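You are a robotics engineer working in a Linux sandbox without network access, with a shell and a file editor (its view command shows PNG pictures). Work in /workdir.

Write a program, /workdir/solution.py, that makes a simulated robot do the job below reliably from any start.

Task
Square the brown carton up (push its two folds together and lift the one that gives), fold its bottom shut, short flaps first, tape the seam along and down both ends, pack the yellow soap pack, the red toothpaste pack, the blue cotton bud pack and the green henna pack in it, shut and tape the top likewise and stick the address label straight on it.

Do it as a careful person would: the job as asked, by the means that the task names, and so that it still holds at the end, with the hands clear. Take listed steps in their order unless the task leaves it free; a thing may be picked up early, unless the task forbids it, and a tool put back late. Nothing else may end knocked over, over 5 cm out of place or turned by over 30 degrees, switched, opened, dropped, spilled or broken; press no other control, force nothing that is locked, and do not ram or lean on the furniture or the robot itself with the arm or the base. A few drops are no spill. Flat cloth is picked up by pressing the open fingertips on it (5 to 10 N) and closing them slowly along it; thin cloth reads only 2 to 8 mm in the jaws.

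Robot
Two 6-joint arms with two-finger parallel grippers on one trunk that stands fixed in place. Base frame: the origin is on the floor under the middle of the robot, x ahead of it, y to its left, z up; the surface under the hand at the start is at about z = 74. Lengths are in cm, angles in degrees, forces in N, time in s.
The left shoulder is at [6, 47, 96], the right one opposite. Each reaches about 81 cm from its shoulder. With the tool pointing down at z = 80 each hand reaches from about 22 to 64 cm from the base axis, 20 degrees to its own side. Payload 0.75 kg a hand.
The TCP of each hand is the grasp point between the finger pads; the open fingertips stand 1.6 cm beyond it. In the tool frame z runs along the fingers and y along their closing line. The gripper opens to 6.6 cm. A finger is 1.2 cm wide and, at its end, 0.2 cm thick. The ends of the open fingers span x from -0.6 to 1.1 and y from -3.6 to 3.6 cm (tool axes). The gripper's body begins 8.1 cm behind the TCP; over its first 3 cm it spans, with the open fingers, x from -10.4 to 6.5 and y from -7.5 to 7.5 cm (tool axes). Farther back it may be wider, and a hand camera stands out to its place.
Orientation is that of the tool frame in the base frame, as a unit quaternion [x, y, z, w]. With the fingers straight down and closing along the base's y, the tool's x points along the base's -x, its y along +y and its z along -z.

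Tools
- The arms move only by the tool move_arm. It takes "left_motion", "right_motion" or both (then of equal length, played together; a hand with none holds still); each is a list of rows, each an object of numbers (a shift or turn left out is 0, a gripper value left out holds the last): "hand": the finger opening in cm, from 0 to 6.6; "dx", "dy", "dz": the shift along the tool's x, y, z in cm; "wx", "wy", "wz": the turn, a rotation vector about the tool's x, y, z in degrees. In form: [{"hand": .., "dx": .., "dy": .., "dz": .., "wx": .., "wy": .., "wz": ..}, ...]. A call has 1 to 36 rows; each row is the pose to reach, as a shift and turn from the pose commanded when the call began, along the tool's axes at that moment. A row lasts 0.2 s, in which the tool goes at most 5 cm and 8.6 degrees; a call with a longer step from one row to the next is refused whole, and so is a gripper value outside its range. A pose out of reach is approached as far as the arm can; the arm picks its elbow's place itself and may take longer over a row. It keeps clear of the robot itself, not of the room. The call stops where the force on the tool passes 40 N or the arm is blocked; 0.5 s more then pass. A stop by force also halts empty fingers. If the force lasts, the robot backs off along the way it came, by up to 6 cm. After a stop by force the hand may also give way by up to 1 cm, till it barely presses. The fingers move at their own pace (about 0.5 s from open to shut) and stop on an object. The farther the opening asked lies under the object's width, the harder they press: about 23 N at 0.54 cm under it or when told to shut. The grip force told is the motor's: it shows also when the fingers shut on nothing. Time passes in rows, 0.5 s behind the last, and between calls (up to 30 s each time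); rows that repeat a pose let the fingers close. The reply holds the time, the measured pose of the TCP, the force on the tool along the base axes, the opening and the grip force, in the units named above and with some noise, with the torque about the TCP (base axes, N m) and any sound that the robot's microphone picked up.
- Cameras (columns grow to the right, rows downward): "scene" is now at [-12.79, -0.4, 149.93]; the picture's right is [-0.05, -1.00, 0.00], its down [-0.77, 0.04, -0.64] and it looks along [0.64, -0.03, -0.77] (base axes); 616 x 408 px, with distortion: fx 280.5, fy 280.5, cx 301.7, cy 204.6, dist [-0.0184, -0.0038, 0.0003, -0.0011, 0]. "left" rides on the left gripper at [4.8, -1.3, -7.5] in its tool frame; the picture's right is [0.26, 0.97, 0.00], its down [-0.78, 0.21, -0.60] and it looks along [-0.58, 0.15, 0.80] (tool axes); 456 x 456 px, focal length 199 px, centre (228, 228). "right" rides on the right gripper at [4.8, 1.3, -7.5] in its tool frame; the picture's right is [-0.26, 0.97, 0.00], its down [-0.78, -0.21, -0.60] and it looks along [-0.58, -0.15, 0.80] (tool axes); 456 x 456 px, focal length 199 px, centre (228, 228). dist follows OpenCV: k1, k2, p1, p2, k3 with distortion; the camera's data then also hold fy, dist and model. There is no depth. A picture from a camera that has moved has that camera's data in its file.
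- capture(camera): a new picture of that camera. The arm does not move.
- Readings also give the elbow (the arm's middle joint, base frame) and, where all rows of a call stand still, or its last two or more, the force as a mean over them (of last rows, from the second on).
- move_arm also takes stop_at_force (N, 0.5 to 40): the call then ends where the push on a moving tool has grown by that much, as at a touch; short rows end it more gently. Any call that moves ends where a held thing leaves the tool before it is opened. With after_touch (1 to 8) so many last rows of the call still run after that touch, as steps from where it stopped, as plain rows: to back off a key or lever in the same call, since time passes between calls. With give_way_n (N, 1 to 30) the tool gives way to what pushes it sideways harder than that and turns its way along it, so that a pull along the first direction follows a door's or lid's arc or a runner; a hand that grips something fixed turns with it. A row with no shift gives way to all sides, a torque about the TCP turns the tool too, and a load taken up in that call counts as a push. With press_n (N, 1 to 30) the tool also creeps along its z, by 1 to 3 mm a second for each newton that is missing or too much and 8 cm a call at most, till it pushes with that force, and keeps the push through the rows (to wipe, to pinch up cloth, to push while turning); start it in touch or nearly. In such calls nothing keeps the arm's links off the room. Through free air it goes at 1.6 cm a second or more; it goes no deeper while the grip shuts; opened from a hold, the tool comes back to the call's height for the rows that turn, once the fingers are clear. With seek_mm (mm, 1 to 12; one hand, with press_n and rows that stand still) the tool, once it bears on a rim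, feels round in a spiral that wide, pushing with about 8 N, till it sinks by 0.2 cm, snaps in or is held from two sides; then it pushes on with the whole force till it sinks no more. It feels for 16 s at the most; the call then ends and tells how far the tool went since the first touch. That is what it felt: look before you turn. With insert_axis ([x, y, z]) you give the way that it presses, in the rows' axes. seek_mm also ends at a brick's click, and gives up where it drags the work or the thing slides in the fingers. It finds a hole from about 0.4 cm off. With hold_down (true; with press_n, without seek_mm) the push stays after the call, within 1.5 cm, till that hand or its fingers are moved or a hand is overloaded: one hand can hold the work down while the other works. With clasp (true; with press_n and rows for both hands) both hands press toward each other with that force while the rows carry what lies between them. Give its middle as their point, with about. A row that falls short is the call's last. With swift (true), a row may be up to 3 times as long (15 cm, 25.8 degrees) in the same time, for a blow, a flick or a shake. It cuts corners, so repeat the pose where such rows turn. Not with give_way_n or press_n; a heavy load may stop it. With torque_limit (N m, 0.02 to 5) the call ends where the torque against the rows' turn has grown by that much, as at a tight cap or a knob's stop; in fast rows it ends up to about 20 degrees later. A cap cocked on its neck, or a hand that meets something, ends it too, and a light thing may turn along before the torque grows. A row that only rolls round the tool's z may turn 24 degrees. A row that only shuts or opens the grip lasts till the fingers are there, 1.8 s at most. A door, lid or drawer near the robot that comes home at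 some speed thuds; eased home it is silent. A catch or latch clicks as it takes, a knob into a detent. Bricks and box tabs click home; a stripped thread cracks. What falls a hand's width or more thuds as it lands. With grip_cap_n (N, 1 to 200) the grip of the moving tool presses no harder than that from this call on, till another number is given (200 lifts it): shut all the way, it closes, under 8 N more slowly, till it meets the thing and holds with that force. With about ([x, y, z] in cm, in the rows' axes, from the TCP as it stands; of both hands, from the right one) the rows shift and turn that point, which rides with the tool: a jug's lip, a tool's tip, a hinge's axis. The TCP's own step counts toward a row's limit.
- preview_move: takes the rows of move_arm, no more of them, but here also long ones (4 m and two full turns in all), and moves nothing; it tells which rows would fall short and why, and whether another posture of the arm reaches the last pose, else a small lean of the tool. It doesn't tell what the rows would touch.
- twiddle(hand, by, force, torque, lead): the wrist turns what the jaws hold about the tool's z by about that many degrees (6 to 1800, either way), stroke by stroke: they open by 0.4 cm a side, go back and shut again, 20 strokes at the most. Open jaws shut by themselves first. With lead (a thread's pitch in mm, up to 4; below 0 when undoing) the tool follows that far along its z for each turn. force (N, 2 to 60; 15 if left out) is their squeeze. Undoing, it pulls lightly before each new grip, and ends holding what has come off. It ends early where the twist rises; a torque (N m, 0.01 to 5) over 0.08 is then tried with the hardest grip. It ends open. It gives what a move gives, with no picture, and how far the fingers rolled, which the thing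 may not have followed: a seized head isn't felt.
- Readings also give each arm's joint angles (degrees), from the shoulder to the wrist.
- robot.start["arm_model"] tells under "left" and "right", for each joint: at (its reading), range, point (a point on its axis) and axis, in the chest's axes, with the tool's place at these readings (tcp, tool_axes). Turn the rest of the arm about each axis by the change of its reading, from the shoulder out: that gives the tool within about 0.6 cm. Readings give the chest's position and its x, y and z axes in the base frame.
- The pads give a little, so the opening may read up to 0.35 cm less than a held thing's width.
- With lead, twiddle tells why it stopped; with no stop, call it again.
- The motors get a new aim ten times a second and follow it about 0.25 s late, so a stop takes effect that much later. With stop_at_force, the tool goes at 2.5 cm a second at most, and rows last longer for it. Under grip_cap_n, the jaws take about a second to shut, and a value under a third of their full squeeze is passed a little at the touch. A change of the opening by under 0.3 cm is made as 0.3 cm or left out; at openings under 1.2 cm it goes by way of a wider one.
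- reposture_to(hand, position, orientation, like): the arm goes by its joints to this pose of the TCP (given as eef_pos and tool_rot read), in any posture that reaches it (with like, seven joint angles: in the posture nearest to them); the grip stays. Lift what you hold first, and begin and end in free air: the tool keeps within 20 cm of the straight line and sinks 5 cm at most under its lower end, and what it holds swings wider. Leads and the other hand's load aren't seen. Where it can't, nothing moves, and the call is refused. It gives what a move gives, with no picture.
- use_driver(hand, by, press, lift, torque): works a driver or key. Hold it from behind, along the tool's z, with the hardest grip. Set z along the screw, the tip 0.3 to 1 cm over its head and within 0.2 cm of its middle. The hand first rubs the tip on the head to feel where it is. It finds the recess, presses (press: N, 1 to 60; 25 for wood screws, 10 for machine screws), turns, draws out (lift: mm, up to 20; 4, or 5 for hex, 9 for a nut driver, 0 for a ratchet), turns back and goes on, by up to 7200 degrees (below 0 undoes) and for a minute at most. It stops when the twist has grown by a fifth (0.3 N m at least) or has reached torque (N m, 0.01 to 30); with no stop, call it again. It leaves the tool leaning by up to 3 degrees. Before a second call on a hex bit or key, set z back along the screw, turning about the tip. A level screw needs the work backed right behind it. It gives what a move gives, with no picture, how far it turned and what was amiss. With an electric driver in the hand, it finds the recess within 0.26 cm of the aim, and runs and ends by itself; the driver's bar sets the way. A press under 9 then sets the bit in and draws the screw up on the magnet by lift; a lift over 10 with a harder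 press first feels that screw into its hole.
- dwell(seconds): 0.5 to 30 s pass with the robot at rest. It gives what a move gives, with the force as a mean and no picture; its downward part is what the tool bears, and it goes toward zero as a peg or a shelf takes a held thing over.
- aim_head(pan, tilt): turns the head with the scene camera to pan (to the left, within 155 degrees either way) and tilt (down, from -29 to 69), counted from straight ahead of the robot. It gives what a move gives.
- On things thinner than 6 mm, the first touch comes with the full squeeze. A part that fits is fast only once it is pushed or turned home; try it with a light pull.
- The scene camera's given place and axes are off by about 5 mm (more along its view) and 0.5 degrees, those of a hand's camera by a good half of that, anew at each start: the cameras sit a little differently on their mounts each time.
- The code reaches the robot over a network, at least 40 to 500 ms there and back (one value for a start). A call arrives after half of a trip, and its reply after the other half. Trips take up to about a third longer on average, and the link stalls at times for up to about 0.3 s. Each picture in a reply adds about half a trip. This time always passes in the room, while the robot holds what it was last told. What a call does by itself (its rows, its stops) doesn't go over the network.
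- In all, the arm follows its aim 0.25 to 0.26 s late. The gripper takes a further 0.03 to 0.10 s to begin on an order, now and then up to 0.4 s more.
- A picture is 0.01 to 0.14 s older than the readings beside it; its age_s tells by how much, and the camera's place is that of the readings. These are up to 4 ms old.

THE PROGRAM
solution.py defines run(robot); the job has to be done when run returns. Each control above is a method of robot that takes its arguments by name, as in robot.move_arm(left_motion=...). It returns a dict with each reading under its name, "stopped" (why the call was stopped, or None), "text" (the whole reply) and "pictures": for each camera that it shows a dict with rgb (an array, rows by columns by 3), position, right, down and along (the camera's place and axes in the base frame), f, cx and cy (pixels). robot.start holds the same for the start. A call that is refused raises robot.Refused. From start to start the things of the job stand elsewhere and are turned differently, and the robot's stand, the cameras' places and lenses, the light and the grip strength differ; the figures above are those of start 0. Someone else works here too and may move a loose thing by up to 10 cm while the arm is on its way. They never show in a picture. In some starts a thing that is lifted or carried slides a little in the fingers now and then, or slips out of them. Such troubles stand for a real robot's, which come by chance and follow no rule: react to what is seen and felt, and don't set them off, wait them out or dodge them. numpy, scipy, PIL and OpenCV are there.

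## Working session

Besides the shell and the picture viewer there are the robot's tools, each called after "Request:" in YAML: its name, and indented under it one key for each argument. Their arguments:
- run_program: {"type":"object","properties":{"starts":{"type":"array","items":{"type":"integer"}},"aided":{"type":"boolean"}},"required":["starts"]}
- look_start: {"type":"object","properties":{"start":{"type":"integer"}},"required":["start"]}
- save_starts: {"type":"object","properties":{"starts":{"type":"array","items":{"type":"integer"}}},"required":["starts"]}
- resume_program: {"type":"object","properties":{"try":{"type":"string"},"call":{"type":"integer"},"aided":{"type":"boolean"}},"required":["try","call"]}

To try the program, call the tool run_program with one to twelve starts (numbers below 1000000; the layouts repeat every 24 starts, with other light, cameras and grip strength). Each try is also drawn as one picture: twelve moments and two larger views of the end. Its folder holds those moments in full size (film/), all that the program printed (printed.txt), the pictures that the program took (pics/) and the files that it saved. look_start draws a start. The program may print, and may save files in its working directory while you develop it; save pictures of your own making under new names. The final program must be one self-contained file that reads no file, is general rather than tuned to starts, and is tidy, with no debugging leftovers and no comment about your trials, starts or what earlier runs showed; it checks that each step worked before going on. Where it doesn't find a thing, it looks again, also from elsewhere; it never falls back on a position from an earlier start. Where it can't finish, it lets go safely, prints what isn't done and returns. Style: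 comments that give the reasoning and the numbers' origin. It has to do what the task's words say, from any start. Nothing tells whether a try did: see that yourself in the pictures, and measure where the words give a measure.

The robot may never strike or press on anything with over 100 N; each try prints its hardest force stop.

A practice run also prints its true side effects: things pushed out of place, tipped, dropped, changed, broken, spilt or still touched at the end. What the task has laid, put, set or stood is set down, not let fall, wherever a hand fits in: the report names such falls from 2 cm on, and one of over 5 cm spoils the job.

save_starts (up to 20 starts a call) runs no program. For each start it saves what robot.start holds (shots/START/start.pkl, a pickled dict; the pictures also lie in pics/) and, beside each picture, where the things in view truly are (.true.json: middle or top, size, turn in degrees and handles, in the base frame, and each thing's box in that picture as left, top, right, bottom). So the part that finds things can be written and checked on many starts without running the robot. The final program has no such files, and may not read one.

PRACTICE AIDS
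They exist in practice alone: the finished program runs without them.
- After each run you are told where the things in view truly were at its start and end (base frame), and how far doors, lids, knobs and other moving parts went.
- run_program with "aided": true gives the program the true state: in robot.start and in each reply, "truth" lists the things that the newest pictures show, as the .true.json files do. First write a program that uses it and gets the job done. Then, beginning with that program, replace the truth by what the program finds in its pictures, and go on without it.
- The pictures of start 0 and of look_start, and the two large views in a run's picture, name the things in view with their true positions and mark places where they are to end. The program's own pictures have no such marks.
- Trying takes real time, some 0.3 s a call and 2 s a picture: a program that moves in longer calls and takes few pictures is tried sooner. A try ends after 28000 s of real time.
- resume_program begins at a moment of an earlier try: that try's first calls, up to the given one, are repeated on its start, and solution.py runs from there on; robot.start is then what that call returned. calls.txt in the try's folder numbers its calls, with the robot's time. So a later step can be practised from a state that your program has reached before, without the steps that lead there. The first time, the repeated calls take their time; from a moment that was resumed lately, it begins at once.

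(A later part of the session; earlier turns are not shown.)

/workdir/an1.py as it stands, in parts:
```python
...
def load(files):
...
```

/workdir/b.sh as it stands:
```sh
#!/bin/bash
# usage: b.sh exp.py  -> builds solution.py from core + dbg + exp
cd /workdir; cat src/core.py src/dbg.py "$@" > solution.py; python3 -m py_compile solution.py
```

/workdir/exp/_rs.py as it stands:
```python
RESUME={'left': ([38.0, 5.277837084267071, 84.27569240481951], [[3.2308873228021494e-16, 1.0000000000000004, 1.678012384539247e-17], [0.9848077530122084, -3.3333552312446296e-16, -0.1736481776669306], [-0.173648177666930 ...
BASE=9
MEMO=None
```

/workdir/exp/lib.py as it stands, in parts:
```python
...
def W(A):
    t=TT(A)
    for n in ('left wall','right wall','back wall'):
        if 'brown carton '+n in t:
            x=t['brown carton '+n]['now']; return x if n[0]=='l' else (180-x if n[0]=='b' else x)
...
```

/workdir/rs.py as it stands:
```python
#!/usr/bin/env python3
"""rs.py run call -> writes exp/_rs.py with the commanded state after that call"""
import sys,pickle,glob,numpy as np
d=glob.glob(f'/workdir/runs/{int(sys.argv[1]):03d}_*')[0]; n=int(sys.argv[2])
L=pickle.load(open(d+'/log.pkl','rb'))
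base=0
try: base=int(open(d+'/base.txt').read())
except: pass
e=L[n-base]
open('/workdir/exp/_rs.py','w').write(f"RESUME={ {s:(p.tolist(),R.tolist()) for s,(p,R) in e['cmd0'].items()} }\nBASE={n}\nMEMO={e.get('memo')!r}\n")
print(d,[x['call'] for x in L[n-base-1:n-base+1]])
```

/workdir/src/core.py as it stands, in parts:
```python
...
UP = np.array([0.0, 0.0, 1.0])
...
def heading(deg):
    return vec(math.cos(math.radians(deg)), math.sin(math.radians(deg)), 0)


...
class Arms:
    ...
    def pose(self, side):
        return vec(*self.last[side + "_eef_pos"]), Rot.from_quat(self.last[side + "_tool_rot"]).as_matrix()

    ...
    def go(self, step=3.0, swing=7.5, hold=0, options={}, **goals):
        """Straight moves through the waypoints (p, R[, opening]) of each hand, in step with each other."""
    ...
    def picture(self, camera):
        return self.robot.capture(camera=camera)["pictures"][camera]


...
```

Request:
resume_program:
  try: "runs/019_start2"
  call: 9
  aided: true

```text
start 2: the program crashed; ended at 42 s after 17 calls; force stops 0; side effects: none; picture: runs/024_start2/film.png
truly, at the start (base frame, cm): brown carton middle [42.7, 1.5, 74.2], turned -90.0 degrees; yellow soap pack middle [35.3, 21.8, 76.4], turned 0.0 degrees; brown carton inside top [38.5, 1.5, 81.8], turned -90.0 degrees; red toothpaste pack middle [37.6, 30.8, 76.4], turned 0.0 degrees; blue cotton bud pack middle [52.8, 30.8, 76.6], turned 0.0 degrees; green henna pack middle [50.3, 21.8, 76.5], turned 0.0 degrees; address label middle [47.3, -48.0, 82.3], turned -90.0 degrees; beige parts board middle [43.8, 25.8, 74.4], turned -90.0 degrees; brown carton back bottom flap middle [34.1, -13.5, 75.1], turned to 0.0 degrees (shut 90.0, open 0.0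); brown carton back wall middle [42.7, -13.5, 75.1], turned to 178.0 degrees (shut 90.0, open 0.0); brown carton front bottom flap middle [34.1, 1.5, 74.2], turned to 0.0 degrees (shut 90.0, open 0.0); brown carton left bottom flap middle [34.5, 5.0, 74.8], turned to 0.0 degrees (shut 90.0, open 0.0); brown carton left wall middle [42.7, 5.0, 74.8], turned to 2.0 degrees (shut 90.0, open 0.0); brown carton back top flap middle [51.4, -13.5, 75.1], turned to 0.0 degrees (shut 90.0, open 0.0); brown carton front top flap middle [51.4, 1.5, 74.2], turned to 0.0 degrees (shut 90.0, open 0.0); brown carton left top flap middle [51.0, 5.0, 74.8], turned to 0.0 degrees (shut 90.0, open 0.0)
truly, at the end (base frame, cm): brown carton middle [36.4, -3.1, 74.2], turned -84.0 degrees; yellow soap pack middle [35.3, 22.4, 76.4], turned -1.0 degrees; brown carton inside top [32.2, -3.6, 81.8], turned -84.0 degrees; red toothpaste pack middle [37.6, 30.8, 76.4], turned 0.0 degrees; blue cotton bud pack middle [52.8, 30.8, 76.6], turned 0.0 degrees; green henna pack middle [50.3, 21.8, 76.5], turned 0.0 degrees; address label middle [47.3, -48.0, 82.3], turned -90.0 degrees; brown carton back bottom flap middle [29.2, -15.7, 83.9], turned to 0.0 degrees (shut 90.0, open 0.0); brown carton right bottom flap middle [30.1, -20.9, 78.9], turned to -0.0 degrees (shut 90.0, open 0.0); brown carton back wall middle [37.7, -14.8, 83.9], turned to 141.6 degrees (shut 90.0, open 0.0); brown carton right wall middle [38.3, -20.0, 78.9], turned to 38.4 degrees (shut 90.0, open 0.0); brown carton back top flap middle [46.3, -13.8, 83.9], turned to 0.0 degrees (shut 90.0, open 0.0); brown carton left wall middle [35.8, 2.1, 79.2], turned to 38.4 degrees (shut 90.0, open 0.0); brown carton left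 bottom flap middle [27.7, 1.2, 79.2], turned to 0.0 degrees (shut 90.0, open 0.0); red tape gun middle [43.7, -34.2, 77.7], turned 0.0 degrees; beige parts board middle [43.8, 25.8, 74.4], turned -90.0 degrees
truly, parts that move: brown carton back bottom flap turns from 90 (shut) to 0 (open) degrees: 0 at the start, 0 to 0 on the way, 0 at the end; brown carton back wall turns from 90 (shut) to 0 (open) degrees: 178 at the start, 83.9 to 178 on the way, 141.6 at the end; brown carton front bottom flap turns from 90 (shut) to 0 (open) degrees: 0 at the start, 0 to 1.2 on the way, 1.2 at the end; brown carton left bottom flap turns from 90 (shut) to 0 (open) degrees: 0 at the start, 0 to 0 on the way, 0 at the end; brown carton left wall turns from 90 (shut) to 0 (open) degrees: 2 at the start, 2 to 96.1 on the way, 38.4 at the end; brown carton back top flap turns from 90 (shut) to 0 (open) degrees: 0 at the start, 0 to 0 on the way, 0 at the end; brown carton front top flap turns from 90 (shut) to 0 (open) degrees: 0 at the start, 0 to 0.2 on the way, 0.2 at the end; brown carton left top flap turns from 90 (shut) to 0 (open) degrees: 0 at the start, 0 to 0 on the way, 0 at the end
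[36.5 12.7 74. ] [36.8 13.9 74.3] [ 38.1 -25.3  74.2]
6 None [ 0. -0.  0.] [-0.1 -0.  -0.2] 6.5
10 None [0.2 0.2 0. ] [0.3 0.3 0.2] 11.8
16 None [0.2 0.2 0. ] [0.4 0.4 0.4] 18.9
25 None [0.2 0.3 0. ] [0.1 0.4 0.4] 28.1
40 None [0.2 0.3 0. ] [0.5 0.  0.4] 40.8
60 None [0.8 1.4 0.4] [ 0.3 -0.1  0.5] 56.7
75 None [-0.7 -0.3  0.7] [-0.6  0.2 -0.7] 82.2
90 None [ 0.5 -0.3  1. ] [-0.2 -0.6 -0.1] 92.9
97 None [ 1.  -0.1  1.1] [ 0.6 -1.8 -0.4] 95.9
 lw=38.4 @[35.8, 2.1, 79.2] bw=141.6 @[37.7, -14.8, 83.9]
carton [37.1 -8.9 79.1] u [0.11, -0.99, -0.0] v [0.99, 0.11, -0.0] 38.4 res 0.1 bbf=0 btf=0 bw=142 lbf=0 ltf=0 lw=38 rbf=-0
Traceback (most recent call last):
  File "solution.py", line 238, in run
    try: exp(A,L)
         ~~~^^^^^
  File "solution.py", line 336, in exp
    A.travel(**{s:(p-6*R[:,2],R,5) for s,(p,R) in g.items()}); show(A)
    ~~~~~~~~^^^^^^^^^^^^^^^^^^^^^^^^^^^^^^^^^^^^^^^^^^^^^^^^^
  File "solution.py", line 140, in travel
    q1 = posture(side, vec(*p), R, near=q0)
  File "solution.py", line 77, in posture
    raise OutOfReach(f"the {side} hand can't reach {np.round(p)}")
<run_path>.OutOfReach: the left hand can't reach [21. -1. 81.]
```

```bash
cd /workdir && cat runs/024_start2/calls.txt | sed -n 20,26p; cat > exp/e11.py <<'E'
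def exp(A,robot):
    u=heading(-87.7)
    A.picture('scene'); p,R=A.cmd['right']; pl,RL=A.cmd['left']
    for k in (2,4):
        A.go(step=1,right=(p-k*u,R),left=(pl+k*u/2,RL)); print(k,W(A),A.pose('right')[0]-A.cmd['right'][0])
    A.go(step=1,right=(p,R),left=(pl,RL))
    back=p+12*u-3*UP
    for T in (0,10,30,30):
        if T: A.last=robot.dwell(seconds=T)
        w=W(A)
        A.go(step=2,right=(back,R)); print('held',T,w,'->',W(A),A.pose('right')[0]-A.cmd['right'][0]); A.last=robot.dwell(seconds=2); print(W(A))
        A.go(step=1,right=(p-1*u,R))
E
python3 rs.py 24 23;./b.sh exp/_rs.py exp/lib.py exp/e11.py
```

```text
20 33.3 s move_arm
21 34.9 s move_arm
22 36.0 s move_arm
23 36.2 s capture
24 39.3 s move_arm
25 42.0 s move_arm
26 42.2 s capture
/workdir/runs/024_start2 ['capture', 'move_arm']
```

Request:
resume_program:
  try: "runs/024_start2"
  call: 23
  aided: true

```text
start 2: the program ran to its end; ended at 139 s after 19 calls; force stops 4, the hardest at 47 N; side effects: parcel back is still touched; picture: runs/025_start2/film.png
truly, at the start (base frame, cm): brown carton middle [42.7, 1.5, 74.2], turned -90.0 degrees; yellow soap pack middle [35.3, 21.8, 76.4], turned 0.0 degrees; brown carton inside top [38.5, 1.5, 81.8], turned -90.0 degrees; red toothpaste pack middle [37.6, 30.8, 76.4], turned 0.0 degrees; blue cotton bud pack middle [52.8, 30.8, 76.6], turned 0.0 degrees; green henna pack middle [50.3, 21.8, 76.5], turned 0.0 degrees; address label middle [47.3, -48.0, 82.3], turned -90.0 degrees; beige parts board middle [43.8, 25.8, 74.4], turned -90.0 degrees; brown carton back bottom flap middle [34.1, -13.5, 75.1], turned to 0.0 degrees (shut 90.0, open 0.0); brown carton back wall middle [42.7, -13.5, 75.1],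 turned to 178.0 degrees (shut 90.0, open 0.0); brown carton front bottom flap middle [34.1, 1.5, 74.2], turned to 0.0 degrees (shut 90.0, open 0.0); brown carton left bottom flap middle [34.5, 5.0, 74.8], turned to 0.0 degrees (shut 90.0, open 0.0); brown carton left wall middle [42.7, 5.0, 74.8], turned to 2.0 degrees (shut 90.0, open 0.0); brown carton back top flap middle [51.4, -13.5, 75.1], turned to 0.0 degrees (shut 90.0, open 0.0); brown carton front top flap middle [51.4, 1.5, 74.2], turned to 0.0 degrees (shut 90.0, open 0.0); brown carton left top flap middle [51.0, 5.0, 74.8], turned to 0.0 degrees (shut 90.0, open 0.0)
truly, at the end (base frame, cm): brown carton middle [36.3, -16.3, 74.2], turned -90.0 degrees; yellow soap pack middle [35.4, 22.2, 76.4], turned 0.0 degrees; brown carton inside top [32.1, -16.3, 81.8], turned -90.0 degrees; red toothpaste pack middle [37.6, 30.8, 76.4], turned 0.0 degrees; blue cotton bud pack middle [52.8, 30.8, 76.6], turned 0.0 degrees; green henna pack middle [50.3, 21.8, 76.5], turned 0.0 degrees; address label middle [47.3, -48.1, 82.3], turned -90.0 degrees; brown carton back wall middle [36.3, -8.4, 87.3], turned to 58.3 degrees (shut 90.0, open 0.0); brown carton back top flap middle [44.9, -8.4, 87.3], turned to 0.0 degrees (shut 90.0, open 0.0); brown carton left wall middle [36.3, -1.2, 80.6], turned to 121.7 degrees (shut 90.0, open 0.0); brown carton back bottom flap middle [27.7, -8.4, 87.3], turned to 0.0 degrees (shut 90.0, open 0.0); brown carton left bottom flap middle [28.0, -1.2, 80.6], turned to -0.0 degrees (shut 90.0, open 0.0); brown carton left top flap middle [44.5, -1.2, 80.6], turned to -0.0 degrees (shut 90.0, open 0.0); brown carton right wall middle [36.3, -23.5, 80.8], turned to 121.7 degrees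 (shut 90.0, open 0.0); brown carton right top flap middle [44.6, -23.5, 80.8], turned to 0.0 degrees (shut 90.0, open 0.0); brown carton right bottom flap middle [28.1, -23.5, 80.8], turned to 0.0 degrees (shut 90.0, open 0.0)
truly, parts that move: brown carton back bottom flap turns from 90 (shut) to 0 (open) degrees: 0 at the start, 0 to 0 on the way, 0 at the end; brown carton back wall turns from 90 (shut) to 0 (open) degrees: 178 at the start, 46.7 to 178 on the way, 58.3 at the end; brown carton front bottom flap turns from 90 (shut) to 0 (open) degrees: 0 at the start, 0 to 0.2 on the way, 0.1 at the end; brown carton left bottom flap turns from 90 (shut) to 0 (open) degrees: 0 at the start, 0 to 0 on the way, -0 at the end; brown carton left wall turns from 90 (shut) to 0 (open) degrees: 2 at the start, 2 to 133.3 on the way, 121.7 at the end; brown carton back top flap turns from 90 (shut) to 0 (open) degrees: 0 at the start, 0 to 0 on the way, 0 at the end; brown carton front top flap turns from 90 (shut) to 0 (open) degrees: 0 at the start, 0 to 0 on the way, 0 at the end; brown carton left top flap turns from 90 (shut) to 0 (open) degrees: 0 at the start, 0 to 0 on the way, -0 at the end
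2 131.9 [ 0.1 -0.7  0.1]
4 133.3 [ 0.2 -0.5  0.4]
held 0 122.2 -> 108.1 [0. 0. 0.]
108.3
held 10 121.6 -> 109.6 [0. 0. 0.]
109.5
held 30 121.1 -> 107.1 [0. 0. 0.]
107.2
held 30 121.6 -> 106.5 [0. 0. 0.]
106.9
```

```bash
cd /workdir && ls runs/025_start2/film runs/025_start2/pics; python3 - <<'E'
import pickle,numpy as np
np.set_printoptions(precision=1,suppress=True)
for r in ('024','025'):
  L=pickle.load(open(f'/workdir/runs/{r}_start2/log.pkl','rb'))
  for e in (L[11:16] if r=='024' else L[:7]): print(r,e['n'],e['call'],e.get('left_eef_pos'),e.get('right_eef_pos'),e['cmd0']['left'][0],e['cmd0']['right'][0],e.get('stopped'))
E
```

```text
runs/025_start2/film:
00_12s.png
01_19s.png
02_25s.png
03_35s.png
04_36s.png
05_37s.png
06_43s.png
07_59s.png
08_65s.png
09_102s.png
10_133s.png
11_139s.png

runs/025_start2/pics:
032_scene.json
032_scene.png
033_scene.json
033_scene.png
024 12 move_arm [37.87, 7.33, 76.46] [37.63, -16.8, 88.96] [36.5  6.3 76.6] [ 37.4 -19.4  88.4] None
024 13 move_arm [38.43, 7.63, 76.57] [38.26, -16.16, 88.54] [36.4  6.5 76.4] [ 37.1 -15.5  88.9] None
024 14 capture None None [36.4  6.5 76.4] [ 37.  -13.7  88.8] None
024 15 move_arm [36.44, 9.5, 78.61] [37.47, -23.41, 91.57] [36.4  6.5 76.4] [ 37.  -13.7  88.8] None
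024 16 move_arm [30.3, 19.86, 97.9] [30.02, -28.02, 98.07] [36.3  9.5 79.4] [ 37.4 -23.7  91.8] None
025 1 capture None None [36.4  6.5 76.4] [ 37.  -13.7  88.8] None
025 2 move_arm [37.21, 6.44, 76.25] [37.02, -12.35, 88.96] [36.4  6.5 76.4] [ 37.  -13.7  88.8] None
025 3 move_arm [37.1, 5.34, 76.22] [37.07, -10.15, 89.21] [36.5  5.5 76.4] [ 36.9 -11.7  88.8] None
025 4 move_arm [36.45, 6.5, 75.56] [36.82, -13.23, 88.69] [36.5  4.5 76.4] [36.9 -9.7 88.8] None
025 5 move_arm [36.61, 6.55, 75.63] [36.57, -18.62, 90.25] [36.4  6.5 76.4] [ 37.  -13.7  88.8] stopped in row 7 (right hand): the force on the tool passed its limit at 45 N (the readings are from after the stop); the commanded pose is now the measured one
025 6 dwell [36.61, 6.55, 75.63] [36.57, -18.55, 90.25] [36.4  6.5 76.4] [ 36.6 -18.6  90.2] None
025 7 move_arm [36.61, 6.55, 75.63] [37.1, -12.59, 88.78] [36.4  6.5 76.4] [ 36.6 -18.6  90.2] None
```

View /workdir/runs/025_start2/film.png

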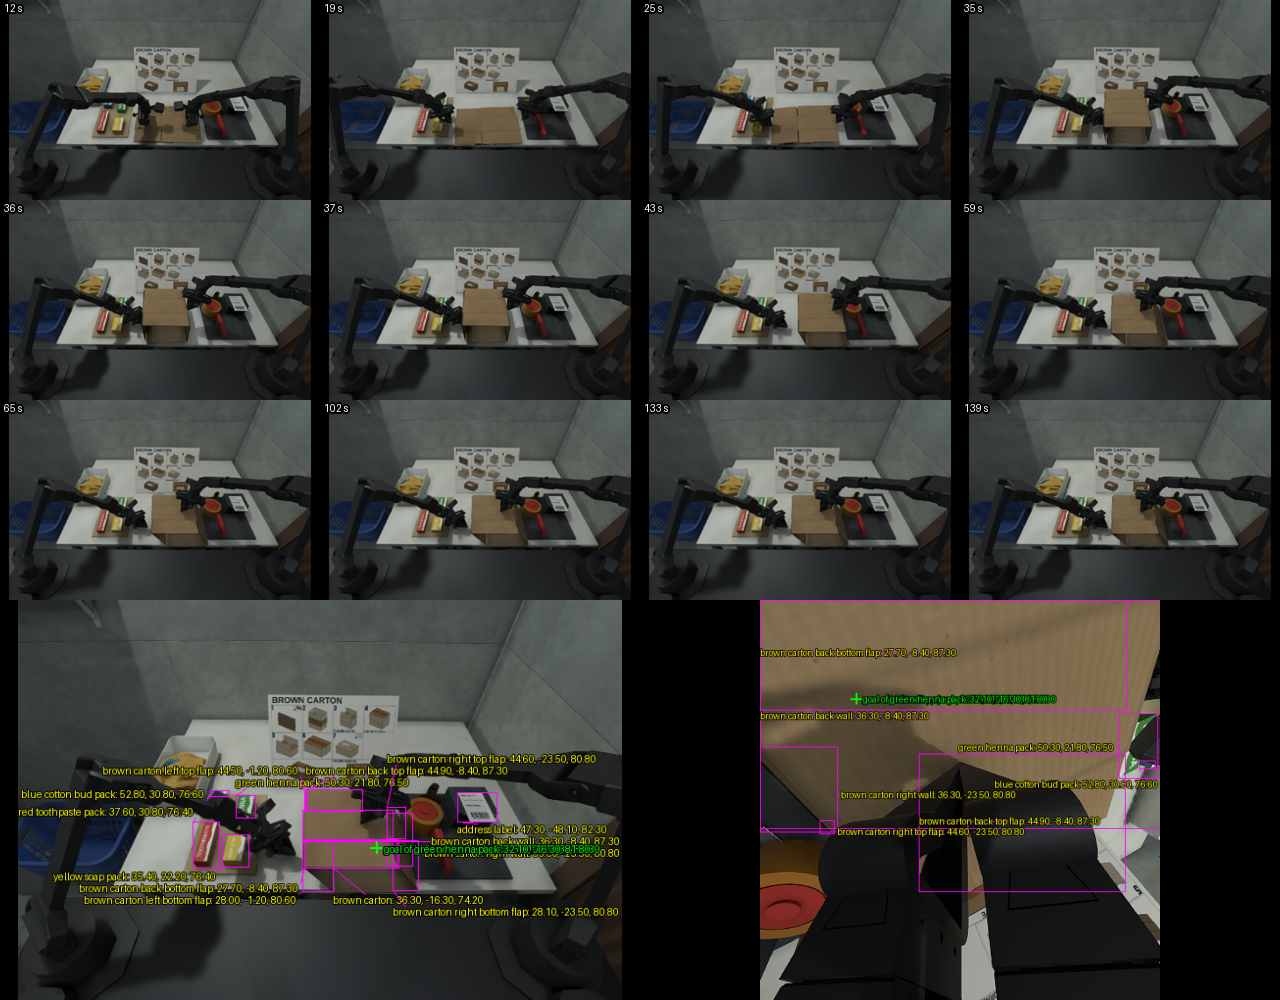

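```bash
cd /workdir; cat b.sh; cat rs.py; ls . src exp runs
```

```text
#!/bin/bash
# usage: b.sh exp.py  -> builds solution.py from core + dbg + exp
cd /workdir; cat src/core.py src/dbg.py "$@" > solution.py; python3 -m py_compile solution.py
#!/usr/bin/env python3
"""rs.py run call -> writes exp/_rs.py with the commanded state after that call"""
import sys,pickle,glob,numpy as np
d=glob.glob(f'/workdir/runs/{int(sys.argv[1]):03d}_*')[0]; n=int(sys.argv[2])
L=pickle.load(open(d+'/log.pkl','rb'))
base=0
try: base=int(open(d+'/base.txt').read())
except: pass
e=L[n-base]
open('/workdir/exp/_rs.py','w').write(f"RESUME={ {s:(p.tolist(),R.tolist()) for s,(p,R) in e['cmd0'].items()} }\nBASE={n}\nMEMO={e.get('memo')!r}\n")
print(d,[x['call'] for x in L[n-base-1:n-base+1]])
.:
__pycache__
an1.py
an2.py
an3.py
an4.py
an5.py
b.sh
exp
m.py
pics
rc.py
rs.py
runs
shots
solution.py
src
start0
t1.py
v

exp:
_rs.py
e1.py
e10.py
e11.py
e2.py
e3.py
e4.py
e5.py
e6.py
e7.py
e8.py
e9.py
gunlib.py
lib.py

runs:
002_start1
003_start0
004_start0
005_start0
006_start2
007_start2
008_start3
009_start3
010_start0
011_start3
012_start3
013_start3
014_start2
015_start2
016_start2
017_start2
018_start0
019_start2
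020_start2
021_start2
022_start2
023_start2
024_start2
025_start2

src:
core.py
dbg.py
```

```bash
cd /workdir; cat src/core.py; cat src/dbg.py; cat exp/lib.py
```

```text
import math
import numpy as np
import cv2
from scipy.spatial.transform import Rotation as Rot
from scipy.optimize import least_squares

UP = np.array([0.0, 0.0, 1.0])
SHOULDER = {"left": np.array([6.0, 47.0, 96.0]), "right": np.array([6.0, -47.0, 96.0])}
SIDE = {"left": 1.0, "right": -1.0}


def vec(*a):
    return np.array(a, float)


def unit(v):
    v = np.asarray(v, float)
    return v / np.linalg.norm(v)


def turn(axis, deg):
    return Rot.from_rotvec(unit(axis) * math.radians(deg)).as_matrix()


def heading(deg):
    return vec(math.cos(math.radians(deg)), math.sin(math.radians(deg)), 0)


def frame_zy(z, y):
    """Tool axes with the fingers along z and their closing line as near y as can be."""
    z = unit(z)
    y = unit(np.asarray(y, float) - z * np.dot(y, z))
    return np.column_stack([np.cross(y, z), y, z])


def aim(azimuth, dip, roll=0.0):
    """Tool axes: fingers toward the azimuth, dip degrees under the level, closing level at roll 0
    (the hand's camera is then under the fingers)."""
    h = heading(azimuth)
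    z = h * math.cos(math.radians(dip)) - UP * math.sin(math.radians(dip))
    return frame_zy(z, np.cross(UP, h)) @ turn([0, 0, 1], roll)


def angle_between(Ra, Rb):
    return math.degrees(Rot.from_matrix(Ra.T @ Rb).magnitude())


# Link lengths and joint ranges as in robot.start["arm_model"]; the wrist's three axes meet.
UPPER, FORE, HAND, CRANK = 30.58, 30.0, 20.0, 11.23
JOINT_LO = vec(-175, -104, 2, -175, -105, -175)
JOINT_HI = vec(175, 70, 178, 175, 126, 175)


def arm_postures(side, p, R):
    """Joint angles (wrist plain, wrist flipped) that give the pose, and the reach to spare in cm."""
    w = p - HAND * R[:, 2] - SHOULDER[side]
    az = math.degrees(math.atan2(w[1], w[0]))
    d = np.linalg.norm(w)
    spare = UPPER + FORE - d
    d = min(d, UPPER + FORE - 1e-6)
    bend = math.degrees(math.acos(np.clip((d * d - UPPER ** 2 - FORE ** 2) / (2 * UPPER * FORE), -1, 1)))
    lead = math.degrees(math.atan2(FORE * math.sin(math.radians(bend)), UPPER + FORE * math.cos(math.radians(bend))))
    q2 = math.degrees(math.atan2(math.hypot(w[0], w[1]), w[2])) - lead - CRANK
    q3 = bend + CRANK
    M = aim(az, q2 + q3 - 90).T @ R
    a, b, c = Rot.from_matrix(M).as_euler("ZYZ", degrees=True)
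    wrap = lambda x: (x + 180) % 360 - 180
    s = -SIDE[side]
    return [vec(s * az, q2, q3, s * wrap(a + k), sign * b, s * wrap(c + k)) for k, sign in ((0, 1), (180, -1))], spare


def posture(side, p, R, near=None, margin=0.0):
    """The joint angles for a pose that lie nearest to the given ones, within the joints' ranges."""
    both, spare = arm_postures(side, p, R)
    fit = [q for q in both if (q > JOINT_LO + margin).all() and (q < JOINT_HI - margin).all()]
    if spare < min(margin, 0) or not fit:
        raise OutOfReach(f"the {side} hand can't reach {np.round(p)}")
    return fit[0] if near is None else min(fit, key=lambda q: np.abs(q - near).sum())


class OutOfReach(Exception):
    pass


class Arms:
    """Turns paths in the base frame into move_arm rows, and keeps track of the commanded poses."""

    def __init__(self, robot):
        self.robot = robot
        self.last = robot.start
        self.cmd = {s: self.pose(s) for s in SIDE}
        self.grip = {s: self.last[s + "_opening"] for s in SIDE}

    def pose(self, side):
        return vec(*self.last[side + "_eef_pos"]), Rot.from_quat(self.last[side + "_tool_rot"]).as_matrix()

    def joints(self, side):
        return np.delete(vec(*self.last[side + "_joint angles"]), 2)

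    def force(self, side):
        return vec(*self.last[side + "_force"])

    def opening(self, side):
        return self.last[side + "_opening"]

    def play(self, paths, **options):
        """paths: {side: [(p, R, opening), ...]}, one entry a row. Returns why it stopped, or None."""
        n = max(len(v) for v in paths.values())
        for first in range(0, n, 36):
            motions, ends = {}, {}
            for side, path in paths.items():
                path = (path + [path[-1]] * n)[first:min(n, first + 36)]
                p0, R0 = self.cmd[side]
                rows = []
                for p, R, g in path:
                    d = R0.T @ (p - p0)
                    w = Rot.from_matrix(R0.T @ R).as_rotvec(degrees=True)
                    row = dict(zip(("dx", "dy", "dz", "wx", "wy", "wz"), map(float, (*d, *w))))
                    if g is not None:
                        row["hand"] = self.grip[side] = float(g)
                    rows.append(row)
                motions[side + "_motion"] = rows
                ends[side] = path[-1][:2]
            self.last = self.robot.move_arm(**motions, **options)
            why = self.last["stopped"] or next((k for k in self.last if "out of reach" in k), None)
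            if why:
                for side in paths:
                    self.cmd[side] = self.pose(side)
                return why
            self.cmd.update(ends)
        return None

    def travel(self, **goals):
        """Through free air by the joints, so that the wrist never has to spin round a straight line."""
        paths = {}
        for side, goal in goals.items():
            q0 = posture(side, *self.cmd[side], near=self.joints(side), margin=-10)
            path = []
            for p, R, *g in goal if isinstance(goal, list) else [goal]:
                q1 = posture(side, vec(*p), R, near=q0)
                fine = [arm_chain(side, q0 + (q1 - q0) * k)[:2] for k in np.linspace(0, 1, 21)]
                n = max(max(np.linalg.norm(a[0] - b[0]) / 4.0, angle_between(a[1], b[1]) / 8.0)
                        for a, b in zip(fine, fine[1:])) * 20
                n = max(1, math.ceil(max(n, np.abs(q1 - q0).max() / 12)))
                path += [(*arm_chain(side, q0 + (q1 - q0) * i / n)[:2], g[0] if g else None) for i in range(1, n + 1)]
                q0 = q1
            paths[side] = path
        return self.play(paths)

    def go(self, step=3.0, swing=7.5, hold=0, options={}, **goals):
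        """Straight moves through the waypoints (p, R[, opening]) of each hand, in step with each other."""
        goals = {s: (g if isinstance(g, list) else [g]) for s, g in goals.items()}
        paths = {s: [] for s in goals}
        at = {s: self.cmd[s] for s in goals}
        for k in range(max(len(g) for g in goals.values())):
            leg = {s: g[min(k, len(g) - 1)] for s, g in goals.items()}
            leg = {s: (at[s][0] if w[0] is None else vec(*w[0]), at[s][1] if w[1] is None else w[1],
                       w[2] if len(w) > 2 else None) for s, w in leg.items()}
            n = max(max(np.linalg.norm(w[0] - at[s][0]) / step, angle_between(at[s][1], w[1]) / swing)
                    for s, w in leg.items())
            n = max(1, math.ceil(n))
            for s, (p, R, g) in leg.items():
                p0, R0 = at[s]
                w = Rot.from_matrix(R0.T @ R).as_rotvec()
                paths[s] += [(p0 + (p - p0) * i / n, R0 @ Rot.from_rotvec(w * i / n).as_matrix(), g)
                             for i in range(1, n + 1)]
                at[s] = (p, R)
        for s in paths:
            paths[s] += [paths[s][-1]] * hold
        return self.play(paths, **options)

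    def picture(self, camera):
        return self.robot.capture(camera=camera)["pictures"][camera]


def arm_chain(side, q):
    """The TCP's pose at these joint angles, and each joint's (point, axis)."""
    s = -SIDE[side]
    az = s * q[0]
    h, across = heading(az), heading(az + 90)
    lean = math.radians(q[1] + CRANK)
    elbow = SHOULDER[side] + UPPER * (h * math.sin(lean) + UP * math.cos(lean))
    R3 = aim(az, q[1] + q[2] - 90)
    wrist = elbow + FORE * R3[:, 2]
    R4 = R3 @ turn([0, 0, 1], s * q[3])
    R = R4 @ turn([0, 1, 0], q[4]) @ turn([0, 0, 1], s * q[5])
    joints = [(SHOULDER[side], s * UP), (SHOULDER[side], across), (elbow, across),
              (wrist, s * R3[:, 2]), (wrist, R4[:, 1]), (wrist, s * R[:, 2])]
    return wrist + HAND * R[:, 2], R, joints


def jacobian(side, q):
    """TCP shift (cm) and turn (rad) for a radian of each joint."""
    p, _, joints = arm_chain(side, q)
    return np.array([np.r_[np.cross(a, p - o), a] for o, a in joints]).T

np.set_printoptions(precision=1, suppress=True, linewidth=200)
def show(A, tag='', sides=('left','right')):
    o=f"{tag} t={A.last.get('t')} stop={A.last.get('stopped')}"
    for s in sides:
        p,R=A.pose(s)
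        o+=f" | {s[0]} p={p} e={p-A.cmd[s][0]} a={angle_between(R,A.cmd[s][1]):.1f} F={A.force(s)} o={A.opening(s)}"
    print(o)
def truth(A,name):
    for t in A.last.get('truth',[]):
        if t['name']==name: return t
def angles(r):
    return ' '.join(f"{''.join(w[0] for w in t['name'].split()[2:])}={t['now']:.0f}" for t in sorted(r.get('truth',[]),key=lambda t:t['name']) if 'now' in t)
def sd(t): return math.sin(math.radians(t))
def cd(t): return math.cos(math.radians(t))
def tip(p,R): return p-1.6*R[:,2]
def TT(A): return {t['name']:t for t in A.last['truth']}
def wall(A):
    t=TT(A); o=''
    for n in ('left wall','right wall','back wall'):
        if 'brown carton '+n in t: x=t['brown carton '+n]; o+=f" {n[0]}w={x['now']} @{x['centre']}"
    return o
import pickle
class Log:
    """wraps the robot and logs all replies"""
    def __init__(s,robot): s.r=robot; s.start=robot.start; s.Refused=robot.Refused; s.log=[]; s.A=None
    def __getattr__(s,n):
        f=getattr(s.r,n)
        def g(**k):
            before=dict(s.A.cmd) if s.A else None
            r=f(**k)
            e={a:b for a,b in r.items() if a not in('pictures','text')}
            e['call']=n; e['args']=k; e['cmd0']=before; e['n']=len(s.log)+1
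            if n=='capture': e['pic']=r['pictures'][k['camera']]
            s.log.append(e); s.lastr=r
            return r
        return g
    def save(s): pickle.dump(s.log,open('log.pkl','wb'))
def run(robot):
    L=Log(robot); A=Arms(L); L.A=A
    if 'RESUME' in globals():
        A.cmd={s:(np.array(p),np.array(R)) for s,(p,R) in RESUME.items()}; open('base.txt','w').write(str(BASE))
    try: exp(A,L)
    finally: L.save()
def settle(A,tol=0.1,n=4,**goal):
    for i in range(n):
        g={}
        for s,p in goal.items():
            e=p-A.pose(s)[0]
            if np.linalg.norm(e)>tol: g[s]=(A.cmd[s][0]+e,A.cmd[s][1])
        if not g: break
        A.go(**g)
STIFF=vec(50,260,230,60,150,10)
def pushing(side,p,R,F,near=None):
    q=arm_postures(side,p,R)[0]; q=q[0] if near is None else min(q,key=lambda x:np.abs(x-near).sum())
    return arm_chain(side,q+np.degrees(jacobian(side,q)[:3].T@vec(*F)/100/STIFF))[:2]
def carton_uv(robot):
    r=robot.capture(camera='scene'); tr={t['name']:t for t in r['truth']}
    c=tr['brown carton left wall']; v=-vec(*c['axis']); u=np.cross(v,UP); az=math.degrees(math.atan2(u[1],u[0]))
    a=vec(*c['pivot'])-15*u; a[2]=74
    return a,u,v,az
def view(side,target,az,dip,dist,roll=0):
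    """tool pose that has target at dist from the camera, in the clear part of the picture"""
    R=aim(az,dip,roll); off=vec(4.8,-1.3*SIDE[side],-7.5); d=unit(vec(-0.3,0.08*SIDE[side],0.95))
    return vec(*target)-R@(off+dist*d),R
def gunT(t):
    return vec(*t['centre']),turn(UP,t['yaw'])
def names(r): return sorted(t['name'] for t in r['truth'])
def at(point,R,off=(0,0,1.6)): return vec(*point)-R@vec(*off)
def push(A,side,point,R,F,off=(0,0,1.6),g=None):
    p=at(point,R,off); q=posture(side,p,R,near=A.joints(side),margin=-10); J=jacobian(side,q); F=vec(*F)
    tau=(J[:3].T@F+J[3:].T@np.cross(R@vec(*off),F))/100
    return (*arm_chain(side,q+np.degrees(tau/STIFF))[:2],g)
def where(A,side,off=(0,0,1.6)):
    p,R=A.pose(side); return p+R@vec(*off)
def lean(h,dip): return h*cd(dip)-UP*sd(dip)
def W(A):
    t=TT(A)
    for n in ('left wall','right wall','back wall'):
        if 'brown carton '+n in t:
            x=t['brown carton '+n]['now']; return x if n[0]=='l' else (180-x if n[0]=='b' else x)
def slide(A,robot,mid,az1):
    a,u,v,az=carton_uv(robot); m=a+18.5*u; mid=vec(*mid,74)
    def poses(m,az,dz,F):
        u=heading(az); RL=aim(az,80); RR=aim(az+180,80)
        return dict(left=push(A,'left',m-11*u+(0.7+dz)*UP,RL,-F*UP,g=5),right=push(A,'right',m+11*u+(1.1+dz)*UP,RR,-F*UP,g=5))
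    A.travel(**poses(m,az,6,0)); A.go(step=1.5,**poses(m,az,0,6))
    p0={s:where(A,s) for s in SIDE}
    A.go(step=1,swing=3,**poses(mid,az1,0,6))
    want={s:mid+turn(UP,az1-az)@(p0[s]-m) for s in SIDE}
    for i in range(2):
        e={s:(want[s]-where(A,s))*vec(1,1,0) for s in SIDE}
        A.go(**{s:(A.cmd[s][0]+e[s],None) for s in SIDE})
    A.go(step=1,**poses(mid,az1,8,0))
def square(A,robot):
    a,u,v,az=carton_uv(robot); c=a+37*u
    RLf=lambda d:frame_zy(lean(u,d),-u-UP); RRf=lambda d:frame_zy(lean(-u,d),-u+UP)
    RL=RLf(61); RR=RRf(76)
    A.travel(left=(at(a-1.3*u+5*UP,RL),RL,0),right=(at(c+1.4*u+5*UP,RR),RR,0))
    A.go(left=(at(a-1.3*u-0.4*UP,RL),RL),right=(at(c+1.4*u-0.4*UP,RR),RR))
    tl=where(A,'left'); tr=where(A,'right'); print(a,tl,tr)
    tr=tr-2.5*u
    A.go(step=0.6,left=[push(A,'left',tl,RL,F*u-8*UP) for F in (0,12)],right=[push(A,'right',tr,RR,-F*u+up*UP) for F,up in ((3,0),(15,8))])
    tl=where(A,'left'); tr=where(A,'right')
    for th,F,dl,dr,sh in ((6,15,61,76,0),(10,14,61,74,0),(16,9,61,72,0),(25,6,61,70,0),(40,4,61,70,0),(60,3,61,70,4),(75,3,54,70,8),(90,3,46,70,8),(97,3,45,70,8)):
        RL=RLf(dl); RR=RRf(dr)
        c=tr+15*((cd(th)-1)*u+(sd(th)-sd(2))*UP)+sh*u-min(max(th-25,0)/35,1)*1.5*UP
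        s=A.go(step=1,swing=5,left=push(A,'left',tl+sh*u+(0.6*UP if sh else 0),RL,max(F-3,0)*u-(6 if sh==0 else 0)*UP+(5*u if sh else 0)),right=push(A,'right',c,RR,-F*u+(10 if th<45 else 5 if th<70 else -2)*UP))
        print(th,s,where(A,'left')-tl-sh*u,where(A,'right')-c,W(A))
        if s: break
    A.picture('scene')
    A.go(step=1,right=(A.cmd['right'][0]+10*u+3*UP,RR),left=(A.cmd['left'][0]-3*u+3*UP,RL)); print(wall(A))
def carton_state(A,robot):
    """centre, axes (u,v,n), theta from truth"""
    r=robot.capture(camera='scene'); T={t['name'][13:]:t for t in r['truth'] if t['name'].startswith('brown carton ')}
    P=[];Q=[]
    th=next((180-T[n]['now'] if n[0]=='b' else T[n]['now']) for n in ('left wall','right wall','back wall','x') if n in T or n=='x')
    w=vec(cd(th),0,sd(th)); U=vec(1,0,0); V=vec(0,1,0)
    for n,t in T.items():
        k=n.split()
        if k[-1]!='flap': continue
        m={'left':-11*U,'right':11*U,'front':-7.5*w,'back':7.5*w}[k[0]]; e=(4.8 if k[0] in('front','back') else 4.42)*(1 if k[1]=='top' else -1)
        out={'left':vec(-sd(th),0,cd(th)),'right':vec(sd(th),0,-cd(th)),'front':vec(0,0,-1),'back':vec(0,0,1)}[k[0]]
        ax=np.cross(V*np.sign(e),-out)
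        p=m+e*V+0.175*out
        P+=[p+5*ax,p-5*ax]; Q+=[vec(*t['pivot'])+5*vec(*t['axis']),vec(*t['pivot'])-5*vec(*t['axis'])]
    P=np.array(P);Q=np.array(Q); R,res=Rot.align_vectors(Q-Q.mean(0),P-P.mean(0)); R=R.as_matrix()
    c=Q.mean(0)-R@P.mean(0); print('carton',c,'u',R[:,0].round(2).tolist(),'v',R[:,1].round(2).tolist(),th,f'res {res:.1f}',angles(r))
    return c,R,th
def pinch_pose(c,M,th,side,s=6.5,psi=35,depth=1.5):
    u,v,n=M.T; w=cd(th)*u+sd(th)*n; z=cd(psi)*v-sd(psi)*w; x=-cd(psi)*w-sd(psi)*v
    return c-SIDE[side]*11.2*u+(s-7.5)*w-(11.6-depth)*v, np.c_[x,np.cross(z,x),z]
```

View /workdir/start0/pics/000_scene.png

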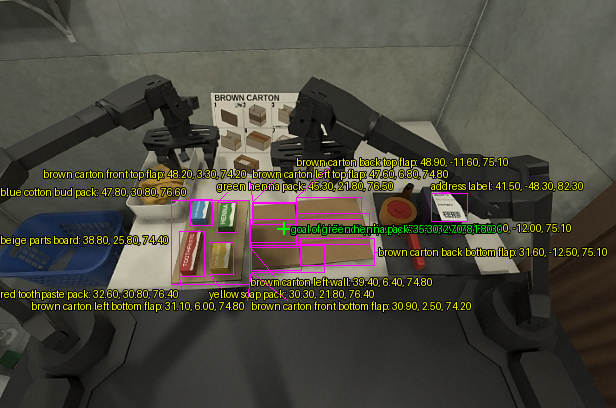

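```bash
cd /workdir; cat exp/e11.py; cat exp/gunlib.py; cat runs/025_start2/printed.txt | tail -40; ls runs/025_start2 runs/025_start2/film; cat m.py; nproc; free -g
```

```text
def exp(A,robot):
    u=heading(-87.7)
    A.picture('scene'); p,R=A.cmd['right']; pl,RL=A.cmd['left']
    for k in (2,4):
        A.go(step=1,right=(p-k*u,R),left=(pl+k*u/2,RL)); print(k,W(A),A.pose('right')[0]-A.cmd['right'][0])
    A.go(step=1,right=(p,R),left=(pl,RL))
    back=p+12*u-3*UP
    for T in (0,10,30,30):
        if T: A.last=robot.dwell(seconds=T)
        w=W(A)
        A.go(step=2,right=(back,R)); print('held',T,w,'->',W(A),A.pose('right')[0]-A.cmd['right'][0]); A.last=robot.dwell(seconds=2); print(W(A))
        A.go(step=1,right=(p-1*u,R))
ROLLER=vec(14.2,-4.7,0)
def gun_axes(daz,al):
    d=heading(daz); X=-cd(al)*d-sd(al)*UP; Y=-sd(al)*d+cd(al)*UP
    return np.c_[X,Y,np.cross(X,Y)]
def gun_tool(roller,daz,al,delta,gx,gz=-0.3):
    G=gun_axes(daz,al)
    return vec(*roller)+G@(vec(gx,-1.8,gz)-ROLLER), G@aim(0,delta)
2 131.9 [ 0.1 -0.7  0.1]
4 133.3 [ 0.2 -0.5  0.4]
held 0 122.2 -> 108.1 [0. 0. 0.]
108.3
held 10 121.6 -> 109.6 [0. 0. 0.]
109.5
held 30 121.1 -> 107.1 [0. 0. 0.]
107.2
held 30 121.6 -> 106.5 [0. 0. 0.]
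106.9
runs/025_start2:
base.txt
calls.txt
film
film.png
log.pkl
pics
printed.txt
solution.py

runs/025_start2/film:
00_12s.png
01_19s.png
02_25s.png
03_35s.png
04_36s.png
05_37s.png
06_43s.png
07_59s.png
08_65s.png
09_102s.png
10_133s.png
11_139s.png
#!/usr/bin/env python3
"""m.py out cols scale file[:x0,y0,x1,y1][@rot] ... : montage"""
import sys
from PIL import Image, ImageDraw
out,cols,scale=sys.argv[1],int(sys.argv[2]),float(sys.argv[3])
ims=[]
import os
if os.path.exists("/workdir/v/"+out+".png"): os.remove("/workdir/v/"+out+".png")
for a in sys.argv[4:]:
    rot=0;g=1
    if '^' in a: a,g=a.split('^'); g=float(g)
    if '@' in a: a,rot=a.split('@'); rot=int(rot)
    box=None
    if ':' in a: a,b=a.split(':'); box=tuple(map(int,b.split(',')))
    m=Image.open(a).convert('RGB')
    if box: m=m.crop(box)
    if rot: m=m.rotate(rot,expand=True)
    if g!=1: m=m.point(lambda v:int(255*(v/255)**(1/g)))
    m=m.resize((int(m.width*scale),int(m.height*scale)),Image.LANCZOS)
    ImageDraw.Draw(m).text((2,2),a.split('/')[-1][:-4],fill=(255,255,0))
    ims.append(m)
w=max(m.width for m in ims);h=max(m.height for m in ims)
W=Image.new('RGB',(w*cols,h*((len(ims)+cols-1)//cols)))
for i,m in enumerate(ims): W.paste(m,(i%cols*w,i//cols*h))
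W.save('/workdir/v/'+out+'.png'); print(W.size)
2
               total        used        free      shared  buff/cache   available
Mem:               3           0           3           0           0           3
Swap:              0           0           0
```

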